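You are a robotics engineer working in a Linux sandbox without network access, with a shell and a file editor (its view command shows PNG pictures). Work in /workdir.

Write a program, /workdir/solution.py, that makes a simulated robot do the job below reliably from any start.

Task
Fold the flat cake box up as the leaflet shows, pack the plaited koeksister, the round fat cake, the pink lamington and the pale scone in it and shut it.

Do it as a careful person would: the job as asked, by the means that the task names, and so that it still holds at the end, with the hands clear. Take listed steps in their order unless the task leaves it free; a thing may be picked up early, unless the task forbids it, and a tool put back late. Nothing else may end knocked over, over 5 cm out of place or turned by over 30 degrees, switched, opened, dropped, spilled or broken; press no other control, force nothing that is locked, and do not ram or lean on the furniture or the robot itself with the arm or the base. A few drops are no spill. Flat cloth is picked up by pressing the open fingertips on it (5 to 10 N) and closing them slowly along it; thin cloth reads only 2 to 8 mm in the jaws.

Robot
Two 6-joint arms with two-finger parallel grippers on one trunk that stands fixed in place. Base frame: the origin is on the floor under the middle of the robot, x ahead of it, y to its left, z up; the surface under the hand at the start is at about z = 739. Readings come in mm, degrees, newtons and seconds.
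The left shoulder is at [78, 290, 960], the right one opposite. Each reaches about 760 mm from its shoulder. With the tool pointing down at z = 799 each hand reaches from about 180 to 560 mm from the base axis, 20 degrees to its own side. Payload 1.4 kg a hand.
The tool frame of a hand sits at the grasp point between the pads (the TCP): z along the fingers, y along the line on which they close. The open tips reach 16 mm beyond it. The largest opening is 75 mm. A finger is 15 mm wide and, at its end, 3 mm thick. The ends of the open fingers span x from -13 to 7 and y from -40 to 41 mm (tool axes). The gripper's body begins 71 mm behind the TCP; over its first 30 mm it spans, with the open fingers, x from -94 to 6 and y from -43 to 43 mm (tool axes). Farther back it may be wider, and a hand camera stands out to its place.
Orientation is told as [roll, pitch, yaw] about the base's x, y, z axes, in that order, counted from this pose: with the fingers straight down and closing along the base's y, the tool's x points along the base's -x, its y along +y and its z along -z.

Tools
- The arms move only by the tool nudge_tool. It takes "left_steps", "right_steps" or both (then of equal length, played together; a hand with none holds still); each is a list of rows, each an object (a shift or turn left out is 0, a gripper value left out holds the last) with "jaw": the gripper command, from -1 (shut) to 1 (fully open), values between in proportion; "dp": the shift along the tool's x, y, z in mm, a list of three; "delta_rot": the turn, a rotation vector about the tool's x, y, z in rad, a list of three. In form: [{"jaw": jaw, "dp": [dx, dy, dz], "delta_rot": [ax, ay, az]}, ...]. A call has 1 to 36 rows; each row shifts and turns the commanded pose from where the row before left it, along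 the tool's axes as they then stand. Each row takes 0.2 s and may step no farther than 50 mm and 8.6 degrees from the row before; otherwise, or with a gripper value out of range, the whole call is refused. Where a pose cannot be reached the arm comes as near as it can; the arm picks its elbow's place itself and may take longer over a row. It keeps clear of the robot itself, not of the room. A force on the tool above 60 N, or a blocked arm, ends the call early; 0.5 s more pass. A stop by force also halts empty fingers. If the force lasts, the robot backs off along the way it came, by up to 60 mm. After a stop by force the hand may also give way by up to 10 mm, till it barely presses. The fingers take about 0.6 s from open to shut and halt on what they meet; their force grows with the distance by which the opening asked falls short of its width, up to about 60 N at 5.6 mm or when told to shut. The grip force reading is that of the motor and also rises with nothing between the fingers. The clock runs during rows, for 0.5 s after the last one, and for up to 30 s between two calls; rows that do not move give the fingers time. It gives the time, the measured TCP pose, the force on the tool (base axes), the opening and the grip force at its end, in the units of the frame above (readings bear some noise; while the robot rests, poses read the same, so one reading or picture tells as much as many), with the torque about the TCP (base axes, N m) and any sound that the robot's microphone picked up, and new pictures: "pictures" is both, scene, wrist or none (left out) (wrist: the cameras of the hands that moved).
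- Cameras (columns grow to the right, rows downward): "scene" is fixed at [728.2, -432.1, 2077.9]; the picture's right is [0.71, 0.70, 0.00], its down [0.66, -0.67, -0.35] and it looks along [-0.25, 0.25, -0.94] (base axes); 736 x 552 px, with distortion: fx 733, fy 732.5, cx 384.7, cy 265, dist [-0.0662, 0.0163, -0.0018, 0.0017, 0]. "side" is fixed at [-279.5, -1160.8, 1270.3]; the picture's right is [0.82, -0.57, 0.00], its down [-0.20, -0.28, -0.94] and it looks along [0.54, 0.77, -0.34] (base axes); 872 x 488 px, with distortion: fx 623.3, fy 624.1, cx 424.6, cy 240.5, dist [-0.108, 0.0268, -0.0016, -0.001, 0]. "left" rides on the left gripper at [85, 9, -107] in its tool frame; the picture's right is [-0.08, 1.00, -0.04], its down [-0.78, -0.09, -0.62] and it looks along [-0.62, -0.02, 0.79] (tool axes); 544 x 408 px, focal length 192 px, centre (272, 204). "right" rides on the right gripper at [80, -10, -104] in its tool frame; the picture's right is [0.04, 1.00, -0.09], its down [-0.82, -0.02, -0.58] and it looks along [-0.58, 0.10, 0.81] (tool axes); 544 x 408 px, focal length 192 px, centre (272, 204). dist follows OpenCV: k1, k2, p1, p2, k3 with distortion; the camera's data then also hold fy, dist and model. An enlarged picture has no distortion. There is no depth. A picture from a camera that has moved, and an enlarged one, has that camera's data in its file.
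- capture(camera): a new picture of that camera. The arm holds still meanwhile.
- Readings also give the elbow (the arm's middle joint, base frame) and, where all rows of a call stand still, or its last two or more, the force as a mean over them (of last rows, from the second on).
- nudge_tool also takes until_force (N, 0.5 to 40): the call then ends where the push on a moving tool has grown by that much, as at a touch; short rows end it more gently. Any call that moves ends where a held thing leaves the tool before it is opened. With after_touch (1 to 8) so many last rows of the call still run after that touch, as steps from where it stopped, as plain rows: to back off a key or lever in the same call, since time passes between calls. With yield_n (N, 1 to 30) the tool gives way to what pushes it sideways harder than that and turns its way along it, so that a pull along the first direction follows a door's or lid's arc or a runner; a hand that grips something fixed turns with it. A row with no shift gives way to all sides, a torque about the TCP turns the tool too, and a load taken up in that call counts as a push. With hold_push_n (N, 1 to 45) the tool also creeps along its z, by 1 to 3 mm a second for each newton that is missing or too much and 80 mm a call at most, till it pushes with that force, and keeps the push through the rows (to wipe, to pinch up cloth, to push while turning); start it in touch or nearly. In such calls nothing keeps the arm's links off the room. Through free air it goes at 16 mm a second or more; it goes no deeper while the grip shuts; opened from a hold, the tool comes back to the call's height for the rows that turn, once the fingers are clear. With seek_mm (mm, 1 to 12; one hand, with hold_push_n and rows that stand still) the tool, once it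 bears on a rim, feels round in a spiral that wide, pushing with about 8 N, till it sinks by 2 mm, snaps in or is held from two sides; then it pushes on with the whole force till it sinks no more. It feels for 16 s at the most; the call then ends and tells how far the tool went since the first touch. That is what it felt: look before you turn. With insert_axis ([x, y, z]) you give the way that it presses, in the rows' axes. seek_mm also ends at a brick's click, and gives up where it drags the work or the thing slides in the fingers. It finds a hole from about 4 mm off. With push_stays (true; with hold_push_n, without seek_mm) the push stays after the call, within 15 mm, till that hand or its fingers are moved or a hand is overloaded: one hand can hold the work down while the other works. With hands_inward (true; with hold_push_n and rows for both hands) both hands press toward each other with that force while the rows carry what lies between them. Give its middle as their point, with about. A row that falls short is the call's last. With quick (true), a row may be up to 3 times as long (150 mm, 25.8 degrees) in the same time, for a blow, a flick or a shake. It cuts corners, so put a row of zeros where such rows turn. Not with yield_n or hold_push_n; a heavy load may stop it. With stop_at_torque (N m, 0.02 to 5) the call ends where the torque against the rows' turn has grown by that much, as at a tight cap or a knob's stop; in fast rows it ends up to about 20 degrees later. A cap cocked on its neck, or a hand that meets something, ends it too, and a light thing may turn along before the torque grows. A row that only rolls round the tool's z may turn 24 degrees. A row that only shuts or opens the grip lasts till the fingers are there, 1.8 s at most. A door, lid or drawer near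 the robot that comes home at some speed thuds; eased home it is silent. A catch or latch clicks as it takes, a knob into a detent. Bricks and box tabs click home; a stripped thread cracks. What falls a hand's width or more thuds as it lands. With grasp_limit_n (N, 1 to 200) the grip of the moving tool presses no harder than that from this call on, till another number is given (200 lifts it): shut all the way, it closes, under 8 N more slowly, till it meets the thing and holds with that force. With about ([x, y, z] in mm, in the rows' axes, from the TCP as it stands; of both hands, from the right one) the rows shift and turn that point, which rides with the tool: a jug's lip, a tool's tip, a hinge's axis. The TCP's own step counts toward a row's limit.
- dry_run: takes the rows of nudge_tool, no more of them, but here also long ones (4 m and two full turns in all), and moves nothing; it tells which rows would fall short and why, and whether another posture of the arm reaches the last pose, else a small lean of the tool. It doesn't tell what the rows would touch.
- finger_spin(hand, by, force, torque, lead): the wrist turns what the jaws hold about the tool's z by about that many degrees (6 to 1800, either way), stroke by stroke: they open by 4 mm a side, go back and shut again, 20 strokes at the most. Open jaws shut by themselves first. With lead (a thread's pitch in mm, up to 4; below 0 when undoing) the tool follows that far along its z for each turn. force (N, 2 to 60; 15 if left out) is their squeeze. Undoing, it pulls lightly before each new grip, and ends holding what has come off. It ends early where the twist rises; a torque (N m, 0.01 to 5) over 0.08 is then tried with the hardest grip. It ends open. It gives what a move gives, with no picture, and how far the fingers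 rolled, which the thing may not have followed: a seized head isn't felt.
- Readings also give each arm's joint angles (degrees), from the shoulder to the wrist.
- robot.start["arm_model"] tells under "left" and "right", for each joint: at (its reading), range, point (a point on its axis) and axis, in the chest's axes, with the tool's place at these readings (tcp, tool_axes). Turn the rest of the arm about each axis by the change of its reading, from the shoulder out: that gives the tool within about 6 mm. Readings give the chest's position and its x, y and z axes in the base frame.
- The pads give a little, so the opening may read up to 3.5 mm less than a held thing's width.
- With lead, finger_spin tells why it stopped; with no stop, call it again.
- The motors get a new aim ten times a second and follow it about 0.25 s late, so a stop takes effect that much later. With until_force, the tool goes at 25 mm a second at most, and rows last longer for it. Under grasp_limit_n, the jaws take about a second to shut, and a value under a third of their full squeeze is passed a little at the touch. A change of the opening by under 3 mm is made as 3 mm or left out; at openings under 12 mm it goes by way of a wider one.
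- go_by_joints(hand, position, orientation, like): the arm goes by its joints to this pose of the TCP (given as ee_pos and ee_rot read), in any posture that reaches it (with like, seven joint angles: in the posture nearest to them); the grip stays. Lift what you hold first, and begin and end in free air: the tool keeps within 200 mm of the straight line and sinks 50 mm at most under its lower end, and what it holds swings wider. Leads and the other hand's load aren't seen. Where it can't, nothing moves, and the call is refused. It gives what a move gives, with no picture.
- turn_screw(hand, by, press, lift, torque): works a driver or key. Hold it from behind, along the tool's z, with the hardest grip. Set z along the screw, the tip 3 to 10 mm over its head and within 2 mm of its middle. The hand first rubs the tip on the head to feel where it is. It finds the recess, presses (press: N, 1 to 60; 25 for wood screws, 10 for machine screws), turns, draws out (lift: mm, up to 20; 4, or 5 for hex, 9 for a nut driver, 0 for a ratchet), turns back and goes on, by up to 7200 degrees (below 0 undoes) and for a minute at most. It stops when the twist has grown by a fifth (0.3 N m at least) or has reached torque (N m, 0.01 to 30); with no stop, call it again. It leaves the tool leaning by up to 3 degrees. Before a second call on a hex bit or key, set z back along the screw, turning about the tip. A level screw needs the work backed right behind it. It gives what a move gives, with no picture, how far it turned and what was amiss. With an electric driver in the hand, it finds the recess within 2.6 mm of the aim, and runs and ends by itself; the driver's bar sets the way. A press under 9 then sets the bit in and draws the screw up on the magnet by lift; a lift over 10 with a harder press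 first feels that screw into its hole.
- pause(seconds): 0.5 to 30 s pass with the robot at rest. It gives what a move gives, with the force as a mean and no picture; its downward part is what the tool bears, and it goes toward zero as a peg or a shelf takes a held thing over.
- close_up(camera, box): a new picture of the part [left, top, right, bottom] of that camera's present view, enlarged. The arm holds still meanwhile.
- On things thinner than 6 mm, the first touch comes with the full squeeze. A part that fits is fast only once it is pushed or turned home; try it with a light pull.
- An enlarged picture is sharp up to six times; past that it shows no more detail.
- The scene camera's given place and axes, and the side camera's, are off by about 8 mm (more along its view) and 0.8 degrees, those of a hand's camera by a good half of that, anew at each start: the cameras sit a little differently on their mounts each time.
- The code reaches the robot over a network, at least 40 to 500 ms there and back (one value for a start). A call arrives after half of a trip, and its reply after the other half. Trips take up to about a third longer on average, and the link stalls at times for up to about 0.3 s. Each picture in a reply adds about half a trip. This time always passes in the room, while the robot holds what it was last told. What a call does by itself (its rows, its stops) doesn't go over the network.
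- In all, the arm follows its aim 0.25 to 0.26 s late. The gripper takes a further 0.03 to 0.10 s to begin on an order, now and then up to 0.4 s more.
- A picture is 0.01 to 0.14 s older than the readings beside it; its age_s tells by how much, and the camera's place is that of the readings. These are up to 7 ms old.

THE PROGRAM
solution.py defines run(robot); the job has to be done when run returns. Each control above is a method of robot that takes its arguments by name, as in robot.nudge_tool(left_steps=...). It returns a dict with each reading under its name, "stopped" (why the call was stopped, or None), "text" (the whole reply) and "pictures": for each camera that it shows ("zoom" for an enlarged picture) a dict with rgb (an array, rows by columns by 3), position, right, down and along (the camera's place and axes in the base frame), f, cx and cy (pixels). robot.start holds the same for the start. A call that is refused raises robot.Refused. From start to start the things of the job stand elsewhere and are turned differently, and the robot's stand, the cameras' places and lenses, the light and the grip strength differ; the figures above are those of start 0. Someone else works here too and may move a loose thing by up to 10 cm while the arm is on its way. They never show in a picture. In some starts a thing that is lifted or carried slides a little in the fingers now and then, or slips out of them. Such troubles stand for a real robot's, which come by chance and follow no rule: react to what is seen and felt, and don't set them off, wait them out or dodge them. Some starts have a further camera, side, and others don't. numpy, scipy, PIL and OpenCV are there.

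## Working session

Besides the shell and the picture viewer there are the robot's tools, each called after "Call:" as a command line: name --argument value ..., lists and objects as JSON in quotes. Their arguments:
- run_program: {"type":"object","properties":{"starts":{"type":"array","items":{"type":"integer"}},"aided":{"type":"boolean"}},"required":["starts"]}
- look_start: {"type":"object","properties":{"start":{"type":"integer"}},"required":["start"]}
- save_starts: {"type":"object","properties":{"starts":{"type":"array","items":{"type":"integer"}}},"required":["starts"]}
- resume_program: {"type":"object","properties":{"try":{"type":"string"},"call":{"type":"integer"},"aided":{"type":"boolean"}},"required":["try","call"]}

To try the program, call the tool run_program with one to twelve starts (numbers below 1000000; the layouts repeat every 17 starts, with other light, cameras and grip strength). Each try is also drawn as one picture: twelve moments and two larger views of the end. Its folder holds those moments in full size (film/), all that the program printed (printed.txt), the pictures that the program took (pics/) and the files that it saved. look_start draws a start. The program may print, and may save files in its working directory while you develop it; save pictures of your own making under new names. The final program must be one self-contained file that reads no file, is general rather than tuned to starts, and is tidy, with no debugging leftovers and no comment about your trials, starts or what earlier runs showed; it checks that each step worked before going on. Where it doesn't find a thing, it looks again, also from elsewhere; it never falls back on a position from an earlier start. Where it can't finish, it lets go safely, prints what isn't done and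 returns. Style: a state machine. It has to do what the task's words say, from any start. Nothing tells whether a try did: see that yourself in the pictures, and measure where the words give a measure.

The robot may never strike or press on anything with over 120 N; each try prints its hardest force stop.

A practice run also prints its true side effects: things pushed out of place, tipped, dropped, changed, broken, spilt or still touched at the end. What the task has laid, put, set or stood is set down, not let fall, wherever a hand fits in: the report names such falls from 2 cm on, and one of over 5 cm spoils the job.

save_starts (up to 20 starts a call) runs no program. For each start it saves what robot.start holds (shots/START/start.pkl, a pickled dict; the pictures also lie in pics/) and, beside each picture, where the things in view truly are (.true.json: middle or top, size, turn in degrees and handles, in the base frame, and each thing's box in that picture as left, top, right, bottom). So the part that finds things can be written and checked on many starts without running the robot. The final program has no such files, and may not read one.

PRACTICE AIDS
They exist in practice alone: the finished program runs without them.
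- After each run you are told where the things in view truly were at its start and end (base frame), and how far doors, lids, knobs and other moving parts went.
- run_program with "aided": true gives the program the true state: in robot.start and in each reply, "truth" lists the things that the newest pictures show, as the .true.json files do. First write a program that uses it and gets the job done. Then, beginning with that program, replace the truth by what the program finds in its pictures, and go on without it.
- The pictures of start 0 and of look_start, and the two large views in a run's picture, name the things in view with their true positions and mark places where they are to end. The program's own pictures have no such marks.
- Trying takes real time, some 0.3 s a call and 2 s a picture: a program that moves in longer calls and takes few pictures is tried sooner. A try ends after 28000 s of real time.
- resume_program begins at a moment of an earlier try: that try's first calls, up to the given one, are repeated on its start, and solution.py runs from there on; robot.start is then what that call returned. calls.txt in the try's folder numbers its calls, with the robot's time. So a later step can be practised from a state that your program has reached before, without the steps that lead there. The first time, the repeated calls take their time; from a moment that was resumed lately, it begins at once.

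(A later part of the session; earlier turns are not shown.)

View /workdir/pics/m.png

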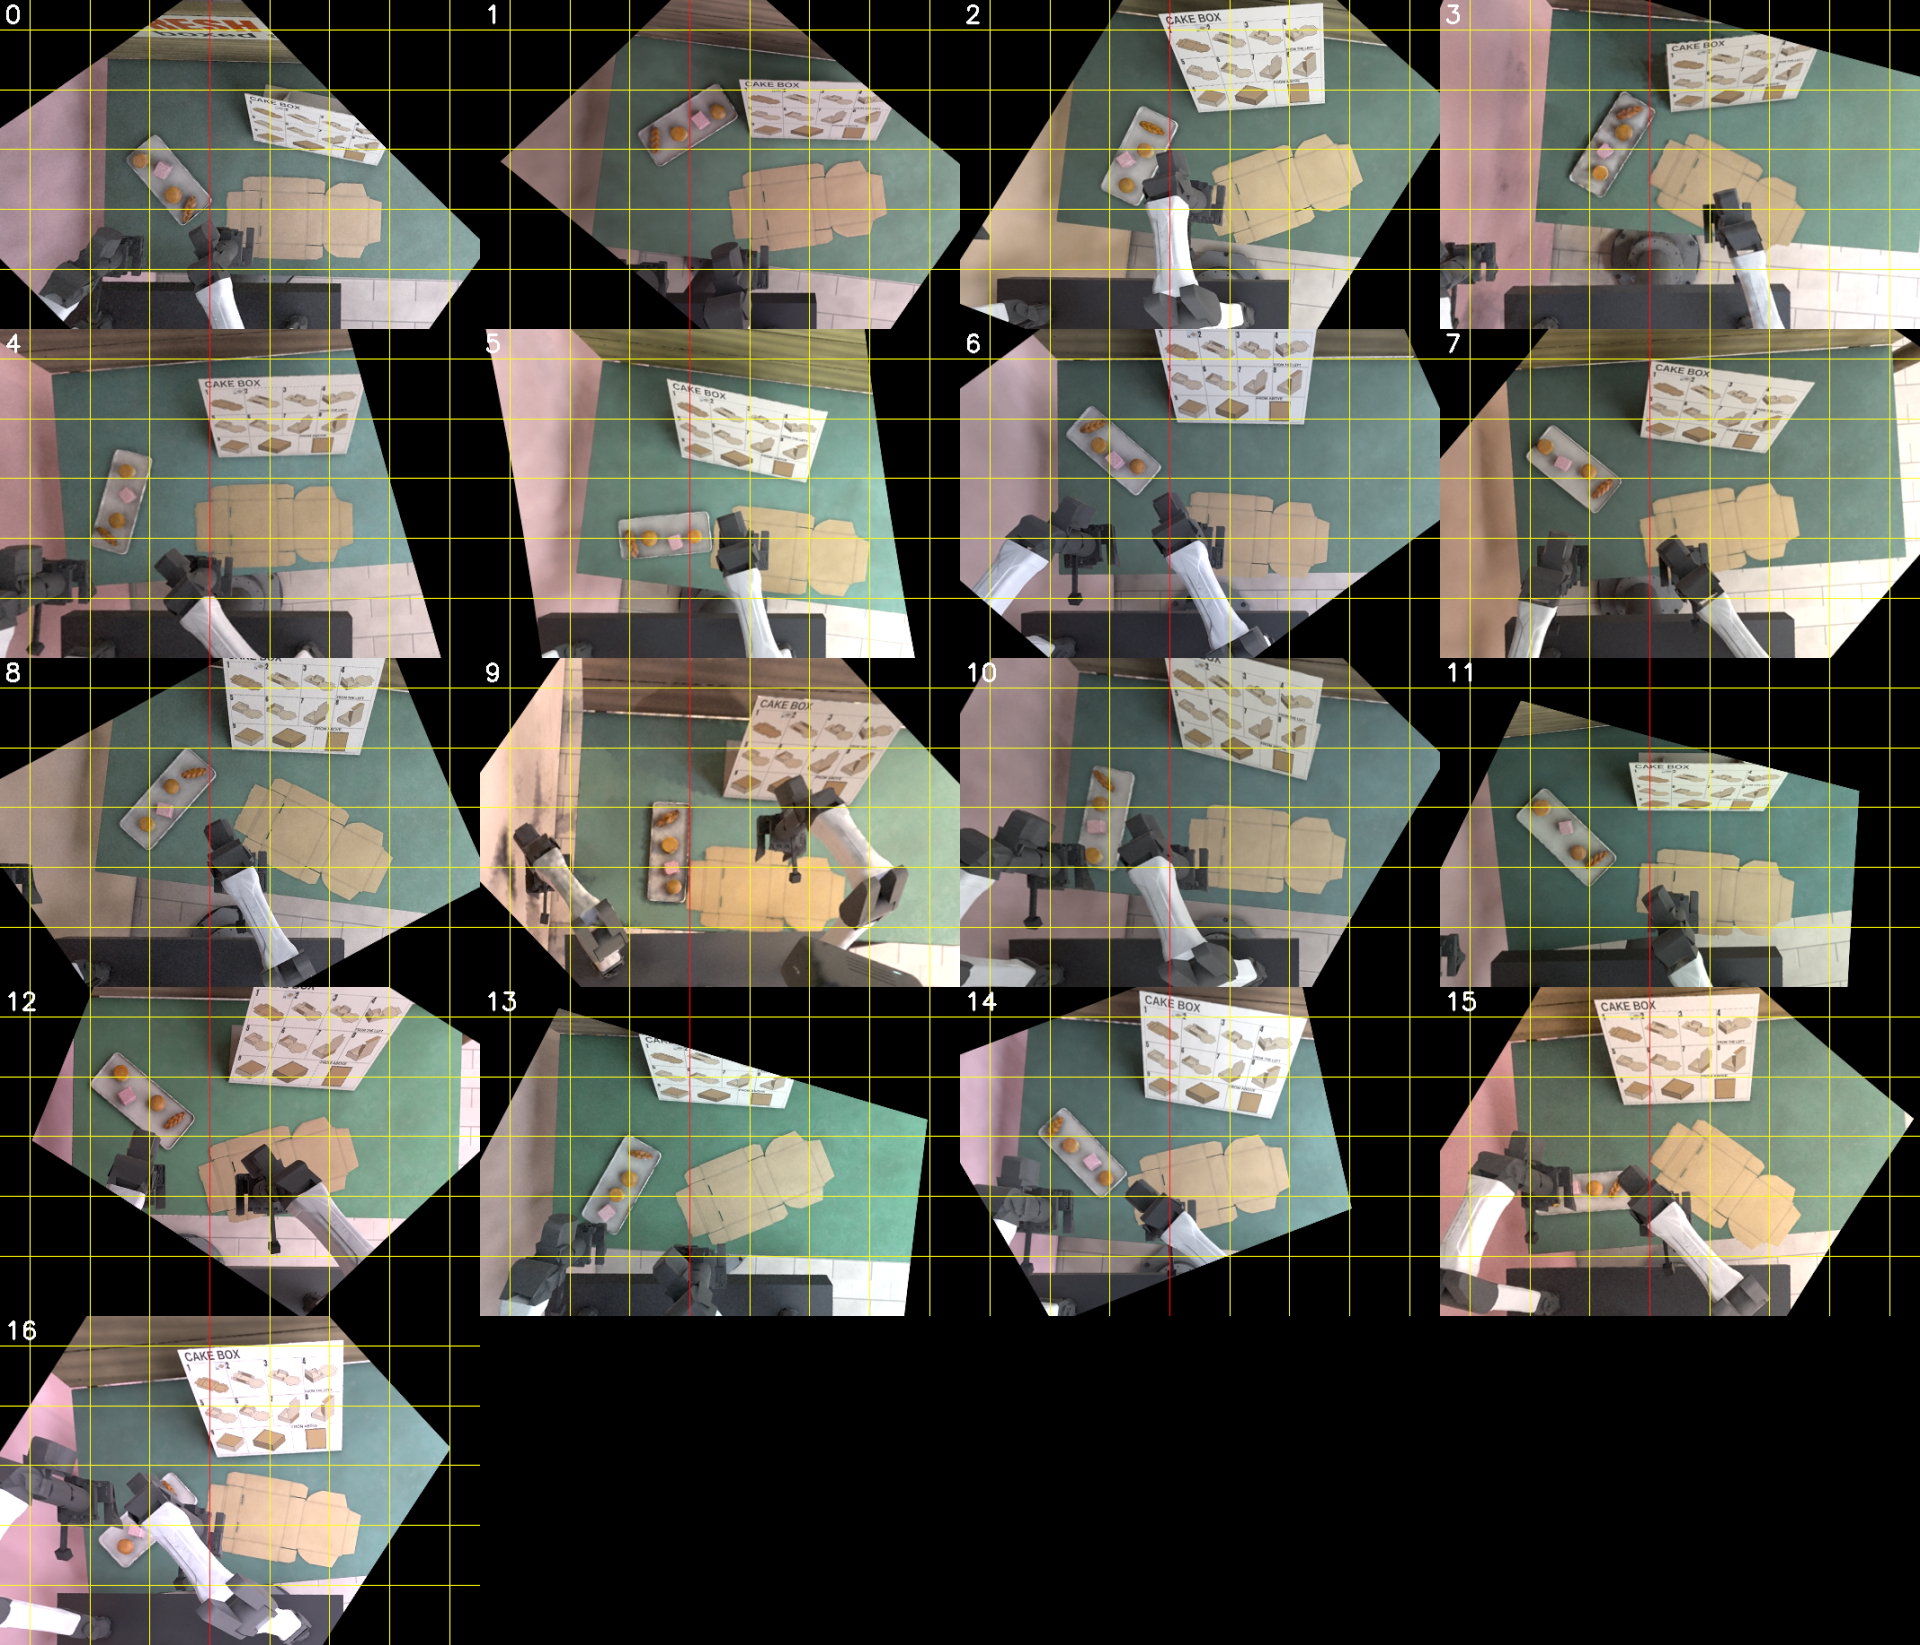

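```bash
cd /workdir; ls; ls dev dev/old; wc -l dev/*.py
```

```text
__pycache__
dev
pics
runs
shots
solution.py
start0
dev:
cal.pkl
dbg.py
e8.py
fake.py
feas.py
k1_geom.py
k2_vision.py
k3_motion.py
k5_fold.py
last.sh
lf.sh
lg.sh
ll.sh
mk.sh
mont.py
off.py
old
res.py
x4.py

dev/old:
base.py
e1.py
e2.py
e3.py
e4.py
e5.py
e6.py
e7.py
e8.py
geo.py
k3_v1.py
k5_v2.py
k5_v3.py
p1.py
rect.py
t.py
   71 dev/dbg.py
   44 dev/e8.py
   30 dev/fake.py
   14 dev/feas.py
  192 dev/k1_geom.py
  255 dev/k2_vision.py
  277 dev/k3_motion.py
  322 dev/k5_fold.py
   11 dev/mont.py
   38 dev/off.py
    5 dev/res.py
   12 dev/x4.py
 1271 total
```

```bash
cd /workdir/dev; cat k1_geom.py k2_vision.py
```

```text
import itertools
from collections import namedtuple

import cv2
import numpy as np
from scipy import ndimage
from scipy.optimize import least_squares
from scipy.spatial.distance import cdist
from scipy.spatial.transform import Rotation

# ---------------------------------------------------------------- geometry

X, Y, Z = np.eye(3)
TOOL_DOWN = np.diag([-1.0, 1.0, -1.0])


def unit(v):
    v = np.asarray(v, float)
    return v / (np.linalg.norm(v, axis=-1, keepdims=True) + 1e-12)


def sind(a):
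    return np.sin(np.radians(a))


def cosd(a):
    return np.cos(np.radians(a))


def wrap(a):
    return (a + 180.0) % 360.0 - 180.0


def bearing(v):
    return np.degrees(np.arctan2(v[1], v[0]))


def heading(a):
    return np.array([cosd(a), sind(a), 0.0])


def cross(a, b):
    return np.array([a[1] * b[2] - a[2] * b[1], a[2] * b[0] - a[0] * b[2], a[0] * b[1] - a[1] * b[0]])


def rotvec(v):
    return cv2.Rodrigues(np.asarray(v, float))[0]


def turn(axis, degrees):
    return rotvec(np.asarray(axis, float) * np.radians(degrees))


def log_rot(R):
    return Rotation.from_matrix(R).as_rotvec()


def pose(R=np.eye(3), p=(0, 0, 0)):
    T = np.eye(4)
    T[:3, :3], T[:3, 3] = R, p
    return T


def inv(T):
    return pose(T[:3, :3].T, -T[:3, :3].T @ T[:3, 3])


def apply(T, points):
    return np.asarray(points, float) @ T[:3, :3].T + T[:3, 3]


def about(point, axis, degrees):
    R = turn(axis, degrees)
    return pose(R, np.asarray(point, float) - R @ point)


def shifted(T, by):
    return pose(T[:3, :3], T[:3, 3] + by)


def small_pose(v):
    """Pose from a shift in mm and a rotation vector in degrees."""
    return pose(rotvec(np.radians(v[3:6])), v[:3])


def blend(A, B, s):
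    R = A[:3, :3] @ rotvec(s * log_rot(A[:3, :3].T @ B[:3, :3]))
    return pose(R, (1 - s) * A[:3, 3] + s * B[:3, 3])


def gap(A, B):
    """Distance in mm and angle in degrees between two poses."""
    cosine = (np.trace(A[:3, :3].T @ B[:3, :3]) - 1) / 2
    return np.linalg.norm(A[:3, 3] - B[:3, 3]), np.degrees(np.arccos(np.clip(cosine, -1, 1)))


# ---------------------------------------------------------------- arm kinematics

ARM_FOOT = {"left": np.array([60.0, 300.0, 960.0]), "right": np.array([60.0, -300.0, 960.0])}
SHOULDER_OUT, UPPER_ARM, FOREARM, FOREARM_RISE, WRIST, HAND, HAND_OFFSET = 20.0, 264.0, 245.0, 60.0, 74.0, 166.3, 44.0
JOINT_LOW = np.array([-145.0, -88.0, 20.0, -88.0, -88.0, -118.0])
JOINT_HIGH = np.array([145.0, 118.0, 175.0, 88.0, 88.0, 118.0])


def forward(side, q):
    """Tool pose, joint points and joint axes at the joint angles q."""
    out = heading(q[0])
    normal = cross(Z, out)

    def link(angle):
        return sind(angle) * out + cosd(angle) * Z

    shoulder = ARM_FOOT[side] + SHOULDER_OUT * out
    elbow = shoulder + UPPER_ARM * link(q[1])
    pitch = elbow + FOREARM * link(q[1] + q[2]) + FOREARM_RISE * link(q[1] + q[2] - 90)
    lean = q[1] + q[2] + q[3]
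    wrist = pitch + WRIST * link(lean)
    swing = link(lean + 90)
    z = turn(swing, q[4]) @ link(lean)
    x = turn(z, q[5]) @ swing
    T = pose(np.array([x, cross(z, x), z]).T, wrist + HAND * z + HAND_OFFSET * x)
    return T, np.array([ARM_FOOT[side], shoulder, elbow, pitch, wrist, wrist]), np.array([Z, normal, normal, normal, swing, z])


def inverse(side, T):
    """Joint angles for a tool pose, and their least distance from a limit (negative: out of reach)."""
    x, z = T[:3, 0], T[:3, 2]
    wrist = T[:3, 3] - HAND * z - HAND_OFFSET * x - ARM_FOOT[side]
    q0 = bearing(wrist)
    out = heading(q0)
    lean = np.degrees(np.arctan2(z @ out, z[2])) % 360
    along, swing = sind(lean) * out + cosd(lean) * Z, cosd(lean) * out - sind(lean) * Z
    q4 = np.degrees(np.arctan2(cross(along, z) @ swing, along @ z))
    q5 = np.degrees(np.arctan2(cross(swing, x) @ z, swing @ x))
    pitch = wrist - WRIST * along - SHOULDER_OUT * out
    span, fore = np.linalg.norm(pitch), np.hypot(FOREARM, FOREARM_RISE)
    bend = np.arccos(np.clip((span ** 2 - UPPER_ARM ** 2 - fore ** 2) / (2 * UPPER_ARM * fore), -1, 1))
    q1 = np.degrees(np.arctan2(pitch @ out, pitch[2]) - np.arctan2(fore * np.sin(bend), UPPER_ARM + fore * np.cos(bend)))
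    q2 = np.degrees(bend + np.arctan2(FOREARM_RISE, FOREARM))
    q = np.array([q0, q1, q2, wrap(lean - q1 - q2), q4, q5])
    return q, min((q - JOINT_LOW).min(), (JOINT_HIGH - q).min()) - max(0.0, span - UPPER_ARM - fore)


def weight_torques(side, q):
    """Rough torque of the arm's own weight about each joint, in N m."""
    _, points, axes = forward(side, q)
    middles = np.array([points[0], *((points[1:4] + points[2:5]) / 2), points[4], points[4] + 75 * axes[5]])
    weights = 9.81e-3 * np.array([0, 1.3, 0.85, 0.46, 0.35, 0.7])
    levers = np.cumsum((weights[:, None] * middles)[::-1], 0)[::-1] - np.cumsum(weights[::-1])[::-1, None] * points
    return levers[:, 0] * axes[:, 1] - levers[:, 1] * axes[:, 0]


def beads(a, b, radius, step):
    """A row of balls (x, y, z, radius) from a to b."""
    count = int(np.linalg.norm(np.subtract(b, a)) / step) + 2
    return np.c_[np.linspace(a, b, count), np.full(count, radius)]


def finger_balls():
    """One finger, its pad in the plane y = 0."""
    rows = []
    for z in (14.7, 12, 9, 5.5, 2, -2, -6, -11, -17, -24, -32, -41, -50, -60):
        radius = np.interp(-z, (-16, 8, 48, 70), (1.2, 3.2, 10, 10))
        heel = np.interp(-z, (-16, 28, 42), (-5, -55, -94))
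        rows.append(beads((6 - radius, radius, z), (heel + radius, radius, z), radius, max(3.5, 1.5 * radius)))
    return np.concatenate(rows)


FINGER_BALLS = finger_balls()
PALM_BALLS = np.concatenate([beads((-84, y, -80), (-4, y, -80), 11, 16) for y in (-33, -11, 11, 33)]
                            + [beads((-44, 0, -110), (-44, 0, -175), 31, 20), beads((-84, 0, -92), (-84, 0, -105), 13, 20)])


def hand_balls(opening, camera):
    finger = FINGER_BALLS + (0, opening / 2, 0, 0)
    eye = camera[:3, 3] - 12 * camera[:3, 2]
    return np.concatenate([finger, finger * (1, -1, 1, 1), PALM_BALLS, beads((-15, 0, -125), eye, 7, 12), [[*eye, 18]]])


def arm_balls(side, q, hand):
    """Balls that fill the whole arm at the joint angles q."""
    T, points, axes = forward(side, q)
    rise = FOREARM_RISE * (sind(q[1] + q[2] - 90) * heading(q[0]) + cosd(q[1] + q[2] - 90) * Z)
    return np.concatenate([np.c_[apply(T, hand[:, :3]), hand[:, 3]],
                           beads(points[4] - 55 * axes[4], points[4] - 72 * axes[4], 33, 30),
                           beads(points[3] - 8 * axes[3], points[3] + 8 * axes[3], 36, 30),
                           beads(points[2] + rise, points[3], 31, 25), beads(points[1], points[2], 42, 40)])


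def ball_gap(a, b):
    return (cdist(a[:, :3], b[:, :3]) - a[:, 3:] - b[:, 3]).min()


# ---------------------------------------------------------------- the box

# Box frame: origin on the table under the middle of the bottom, y toward the front wall, x along that wall.
CARD = 3.0
SIDE_X, WALL_Y, EAR_Y, HEIGHT = 86.5, 81.5, 78.3, 51.0
LID_X, LID_Y, FLAP_Y = 82.3, -132.7, -284.6


def box_panels():
    """Each panel's parent, hinge point, hinge axis and outline in the flat blank."""
    def both(half):
        return half + [(-x, y) for x, y in reversed(half)]

    panels = {
        "bottom": (None, (0, 0), X, both([(SIDE_X, -WALL_Y), (SIDE_X, WALL_Y)])),
        "front": ("bottom", (0, WALL_Y), X, both([(87.5, WALL_Y), (87.5, 132.5)])),
        "top": ("front", (0, 132.5), X, both([(83.5, 132.5), (83.5, 139.3)])),
        "inner": ("top", (0, 139.3), X, both([(83.5, 139.3), (80.3, 188), (64.3, 188), (62.5, 190.8), (31.5, 190.8),
                                              (29.6, 188)])),
        "back": ("bottom", (0, -WALL_Y), -X, both([(86.2, LID_Y), (86.2, -WALL_Y)])),
        "lid": ("back", (0, LID_Y), -X, both([(LID_X, FLAP_Y), (LID_X, LID_Y)])),
        "flap": ("lid", (0, FLAP_Y), -X, both([(65.5, -326.5), (77, FLAP_Y)])),
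    }
    halves = {
        "side": ("bottom", (SIDE_X, 0), -Y, [(SIDE_X, -EAR_Y), (137.2, -EAR_Y), (137.2, EAR_Y), (SIDE_X, EAR_Y)]),
        "front ear": ("side", (0, EAR_Y), X, [(89, EAR_Y), (135.1, EAR_Y), (135.1, 118.2), (125, 137.8), (89, 137.8)]),
        "back ear": ("side", (0, -EAR_Y), -X, [(89.3, -135.7), (125, -135.7), (135.1, -115.7), (135.1, -EAR_Y),
                                               (89.3, -EAR_Y)]),
        "wing": ("lid", (LID_X, 0), -Y, [(LID_X, -277.2), (124.5, -261), (124.5, -185), (116, -168.6), (107.6, -155.4),
                                         (99, -145.2), (90.4, -139.7), (LID_X, -138)]),
    }
    for name, (parent, point, axis, outline) in halves.items():
        for sign, tag in ((1, "far "), (-1, "near ")):
            panels[tag + name] = (tag + parent if parent == "side" else parent, (sign * point[0], point[1]),
                                  axis * (1, sign, 1), [(sign * x, y) for x, y in outline][::sign])
    return {name: (parent, np.array([*point, CARD / 2]), axis, np.array(outline, float))
            for name, (parent, point, axis, outline) in panels.items()}


PANELS = box_panels()
SLOTS = [np.array([(a, 72.8), (a, 77.2), (a + 36, 77.2), (a + 36, 72.8)]) for a in (29.3, -65.3)]


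def panel_poses(folds):
    """Where each panel of the flat blank goes in the box frame, for creases folded by these angles."""
    poses = {}
    for name, (parent, point, axis, _) in PANELS.items():
        poses[name] = poses[parent] if parent else np.eye(4)
        if folds.get(name):
            poses[name] = poses[name] @ about(point, axis, folds[name])
    return poses


class Box:
    """Where the box lies and how far each crease is folded."""

    def __init__(self, where):
        self.pose = where
        self.folds = dict.fromkeys(PANELS, 0.0)

    def frames(self):
        return {name: self.pose @ T for name, T in panel_poses(self.folds).items()}

    def blocks(self):
        blocks = {}
        for name, frame in self.frames().items():
            low, high = PANELS[name][3].min(0), PANELS[name][3].max(0)
            blocks[name] = Block(frame @ pose(p=(*(low + high) / 2, CARD / 2)), np.r_[high - low, CARD] / 2)
        return blocks


def lifted(points, z):
    return np.c_[points, np.broadcast_to(z, len(points))]


def outline_samples(outline, step):
    """Points along an outline that runs counter-clockwise, with their outward normals."""
    points, normals = [], []
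    for a, b in zip(outline, np.roll(outline, -1, 0)):
        count = int(np.linalg.norm(b - a) / step)
        for s in (np.arange(count) + 0.5) / max(count, 1):
            points.append(a + s * (b - a))
            normals.append(unit([b[1] - a[1], a[0] - b[0]]))
    return np.array(points), np.array(normals)


def within(outline, points):
    a, b = outline[:, None], np.roll(outline, -1, 0)[:, None]
    spans = (a[..., 1] > points[:, 1]) != (b[..., 1] > points[:, 1])
    x = a[..., 0] + (points[:, 1] - a[..., 1]) * (b[..., 0] - a[..., 0]) / (b[..., 1] - a[..., 1] + 1e-12)
    return (spans & (points[:, 0] < x)).sum(0) % 2 == 1


def blank_rim(step=4.0):
    """Points on the outer edge of the flat blank, with their outward normals."""
    points, normals = map(np.concatenate, zip(*(outline_samples(panel[3], step) for panel in PANELS.values())))
    free = np.ones(len(points), bool)
    for panel, out in itertools.product(PANELS.values(), (1.0, 4.0, 8.0)):
        free &= ~within(panel[3], points + out * normals)
    return points[free], normals[free]


RIM, RIM_NORMALS = blank_rim()


# ---------------------------------------------------------------- pictures

EDGE_BIAS = 0.25


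class View:
    """A picture with its camera model; pose takes camera axes (right, down, along) to the room."""

    def __init__(self, picture):
        self.rgb = np.asarray(picture["rgb"], np.float32)
        self.focal = np.array([picture["f"], picture.get("fy", picture["f"])], float)
        self.centre = np.array([picture["cx"], picture["cy"]], float) - 0.5
        self.distortion = np.array(picture.get("dist", np.zeros(5)), float)
        axes = Rotation.from_matrix(np.array([picture[k] for k in ("right", "down", "along")]).T).as_matrix()
        self.told = pose(axes, picture["position"])
        self.pose = self.told

    def project(self, points, camera=None):
        p = apply(inv(self.pose if camera is None else camera), points)
        depth = np.maximum(p[..., 2], 1.0)
        x, y = p[..., 0] / depth, p[..., 1] / depth
        if self.distortion.any():
            k1, k2, p1, p2, k3 = self.distortion
            r = np.minimum(x * x + y * y, 1.6)
            gain = 1 + k1 * r + k2 * r ** 2 + k3 * r ** 3
            x, y = x * gain + 2 * p1 * x * y + p2 * (r + 2 * x * x), y * gain + p1 * (r + 2 * y * y) + 2 * p2 * x * y
        return np.stack([x, y], -1) * self.focal + self.centre

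    def rays(self, pixels):
        flat = ((np.asarray(pixels, float) - self.centre) / self.focal).reshape(-1, 1, 2)
        flat = cv2.undistortPoints(flat, np.eye(3), self.distortion).reshape(-1, 2)
        return unit(lifted(flat, 1.0)) @ self.pose[:3, :3].T

    def on_level(self, pixels, z):
        rays = self.rays(pixels)
        return self.pose[:3, 3] + rays * ((z - self.pose[2, 3]) / np.minimum(rays[:, 2:], -1e-3))

    def shows(self, pixels, margin=2):
        size = np.array(self.rgb.shape[1::-1])
        return ((pixels >= margin) & (pixels <= size - 1 - margin)).all(-1)

    def sample(self, pixels, image=None):
        grid = np.clip(pixels, -9, 9999).astype(np.float32)
        grid = grid[None] if grid.ndim == 2 else grid
        values = cv2.remap(self.rgb if image is None else image, grid[..., 0], grid[..., 1], cv2.INTER_LINEAR)
        return values[0] if np.ndim(pixels) == 2 else values


def chroma(rgb):
    """Redness and blueness against green, whatever the brightness."""
    logs = np.log(np.asarray(rgb, np.float32) + 6.0)
    return np.stack([logs[..., 0] - logs[..., 1], logs[..., 2] - logs[..., 1]], -1)


def plan_view(view, z, low, high, cell):
    """The picture laid onto a level, rows along x and columns along y, and where it has any content."""
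    x, y = np.meshgrid(np.arange(low[0], high[0], cell), np.arange(low[1], high[1], cell), indexing="ij")
    pixels = view.project(np.stack([x, y, np.full(x.shape, z)], -1))
    return view.sample(pixels), view.shows(pixels)


def search_blank(view, z):
    """Rough pose of the flat blank on the level z, and how well it matches (1 at best)."""
    cell, half, low = 4.0, 90, np.array([-300.0, -1000.0])
    rgb, shown = plan_view(view, z, low, (1150, 700), cell)
    tint = chroma(cv2.GaussianBlur(rgb, (0, 0), 0.8))
    table = shown & (tint[..., 0] < -0.06)
    card = shown & (tint[..., 0] > 0.02) & (tint[..., 1] < -0.1)
    x, y = np.meshgrid(*[np.arange(-half, half + 1) * cell] * 2, indexing="ij")
    shape = np.any([within(p[3], np.c_[x.ravel(), y.ravel()]) for p in PANELS.values()], 0).reshape(x.shape)
    shape = ndimage.binary_closing(shape)
    inner = (shape & ~ndimage.binary_erosion(shape, iterations=8)).astype(np.float32)
    outer = (ndimage.binary_dilation(shape, iterations=5) & ~shape).astype(np.float32)
    pattern, signed = inner / inner.sum() - outer / outer.sum(), card.astype(np.float32) - table
    best = (-1.0, None)
    for angle in range(0, 360, 3):
        turned = cv2.warpAffine(pattern, cv2.getRotationMatrix2D((half, half), angle, 1), pattern.shape)
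        _, score, _, (column, row) = cv2.minMaxLoc(cv2.matchTemplate(signed, turned, cv2.TM_CCORR))
        if score / 2 > best[0]:
            best = (score / 2, pose(turn(Z, angle), [*(low + cell * (np.array([row, column]) + half)), z]))
    return best[1], best[0]


def card_tint(view, pixels):
    """The card's chroma in this picture, from pixels most of which should lie on it."""
    tint = chroma(view.sample(pixels))[view.shows(pixels)]
    tint = tint[(tint[:, 0] > -0.03) & (tint[:, 0] - tint[:, 1] > 0.12)]
    if len(tint) < 10:
        return np.array([0.17, -0.22])
    warmth = tint[:, 0] - tint[:, 1]
    return np.median(tint[warmth > 0.7 * np.percentile(warmth, 80)], 0)


def card_and_table(tint, card):
    """Which of these chromas are card, and which the green table."""
    warm = tint[..., 0] - tint[..., 1] > max(0.55 * (card[0] - card[1]), card[0] - card[1] - 0.2)
    return warm & (tint[..., 0] > card[0] - 0.14), tint[..., 0] < min(card[0] - 0.26, -0.05)


def align_roughly(view, camera, pivot):
    """Turn the camera (posed in the box frame) about the pivot till the blank's outline fits best."""
    tint = chroma(cv2.GaussianBlur(view.rgb, (0, 0), 1.0))
    card, table = card_and_table(tint, card_tint(view, view.project(lifted(RIM - 35 * RIM_NORMALS, CARD), camera)))
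    signed = cv2.GaussianBlur(card.astype(np.float32) - table, (0, 0), 2.0)
    inner, outer = (lifted(RIM[::3] + out * RIM_NORMALS[::3], CARD) for out in (-5, 5))
    trials = [pose(p=pivot) @ small_pose(np.r_[0, 0, 0, angles]) @ pose(p=-pivot) @ camera
              for angles in itertools.product(np.arange(-8, 8.1, 2), repeat=3)]
    return max(trials, key=lambda trial: (view.sample(view.project(inner, trial), signed)
                                          - view.sample(view.project(outer, trial), signed)).sum())


def rim_matches(view, camera, reach):
    """Where the flat blank's edge shows, near where the camera (posed in the box frame) expects it."""
    facing = ((camera[:2, 3] - RIM) * RIM_NORMALS).sum(1) > 0
    points = lifted(RIM, np.where(facing, 0.0, CARD))
    pixels = view.project(points, camera)
    along = unit(view.project(points + lifted(RIM_NORMALS[:, ::-1] * (-1, 1), 0.0), camera) - pixels)
    normals = along[:, ::-1] * (-1, 1)
    offsets = np.arange(-reach - 4, reach + 4.1, 0.5)
    lines = pixels[:, None] + offsets[:, None] * normals[:, None]
    rgb, shown = view.sample(lines), view.shows(lines, 1)
    tint = chroma(ndimage.uniform_filter1d(rgb, 5, axis=1))
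    reference = card_tint(view, view.project(lifted(RIM - 25 * RIM_NORMALS, CARD), camera))
    card, table = (shown & kind for kind in card_and_table(tint, reference))
    step = np.where(card[:, :-10] & table[:, 10:], tint[:, :-10, 0] - tint[:, 10:, 0], 0.0)
    slope = -ndimage.gaussian_filter1d(2 * rgb[..., 0] - rgb[..., 1], 1.6, axis=1, order=1)[:, 5:-5]
    best = np.clip(np.argmax(slope * (step > 0.18), 1), 1, slope.shape[1] - 2)
    rows = np.arange(len(points))
    a, b, c = slope[rows, best - 1], slope[rows, best], slope[rows, best + 1]
    good = (step[rows, best] > 0.18) & (b >= a) & (b >= c) & (b > 1)
    found = offsets[best + 5] + EDGE_BIAS + 0.25 * (a - c) / np.minimum(a - 2 * b + c, -1e-6)
    return points[good], (pixels + found[:, None] * normals)[good], normals[good]


def fit_camera_to_blank(view, camera, reaches=(14, 8, 4, 3)):
    """The camera's pose in the box frame, from a rough one, and the edge points that agree with it."""
    for reach in reaches:
        points, pixels, normals = rim_matches(view, camera, reach)
        if len(points) < 30:
            return None, None

        def misses(v):
            return np.r_[((view.project(points, camera @ small_pose(v)) - pixels) * normals).sum(1), v / 40]

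        fit = least_squares(misses, np.zeros(6), loss="soft_l1" if reach > 6 else "cauchy", f_scale=reach / 6)
        camera = camera @ small_pose(fit.x)
    good = np.abs(fit.fun[:-6]) < 1.2
    return camera, (points[good], pixels[good], normals[good])
```

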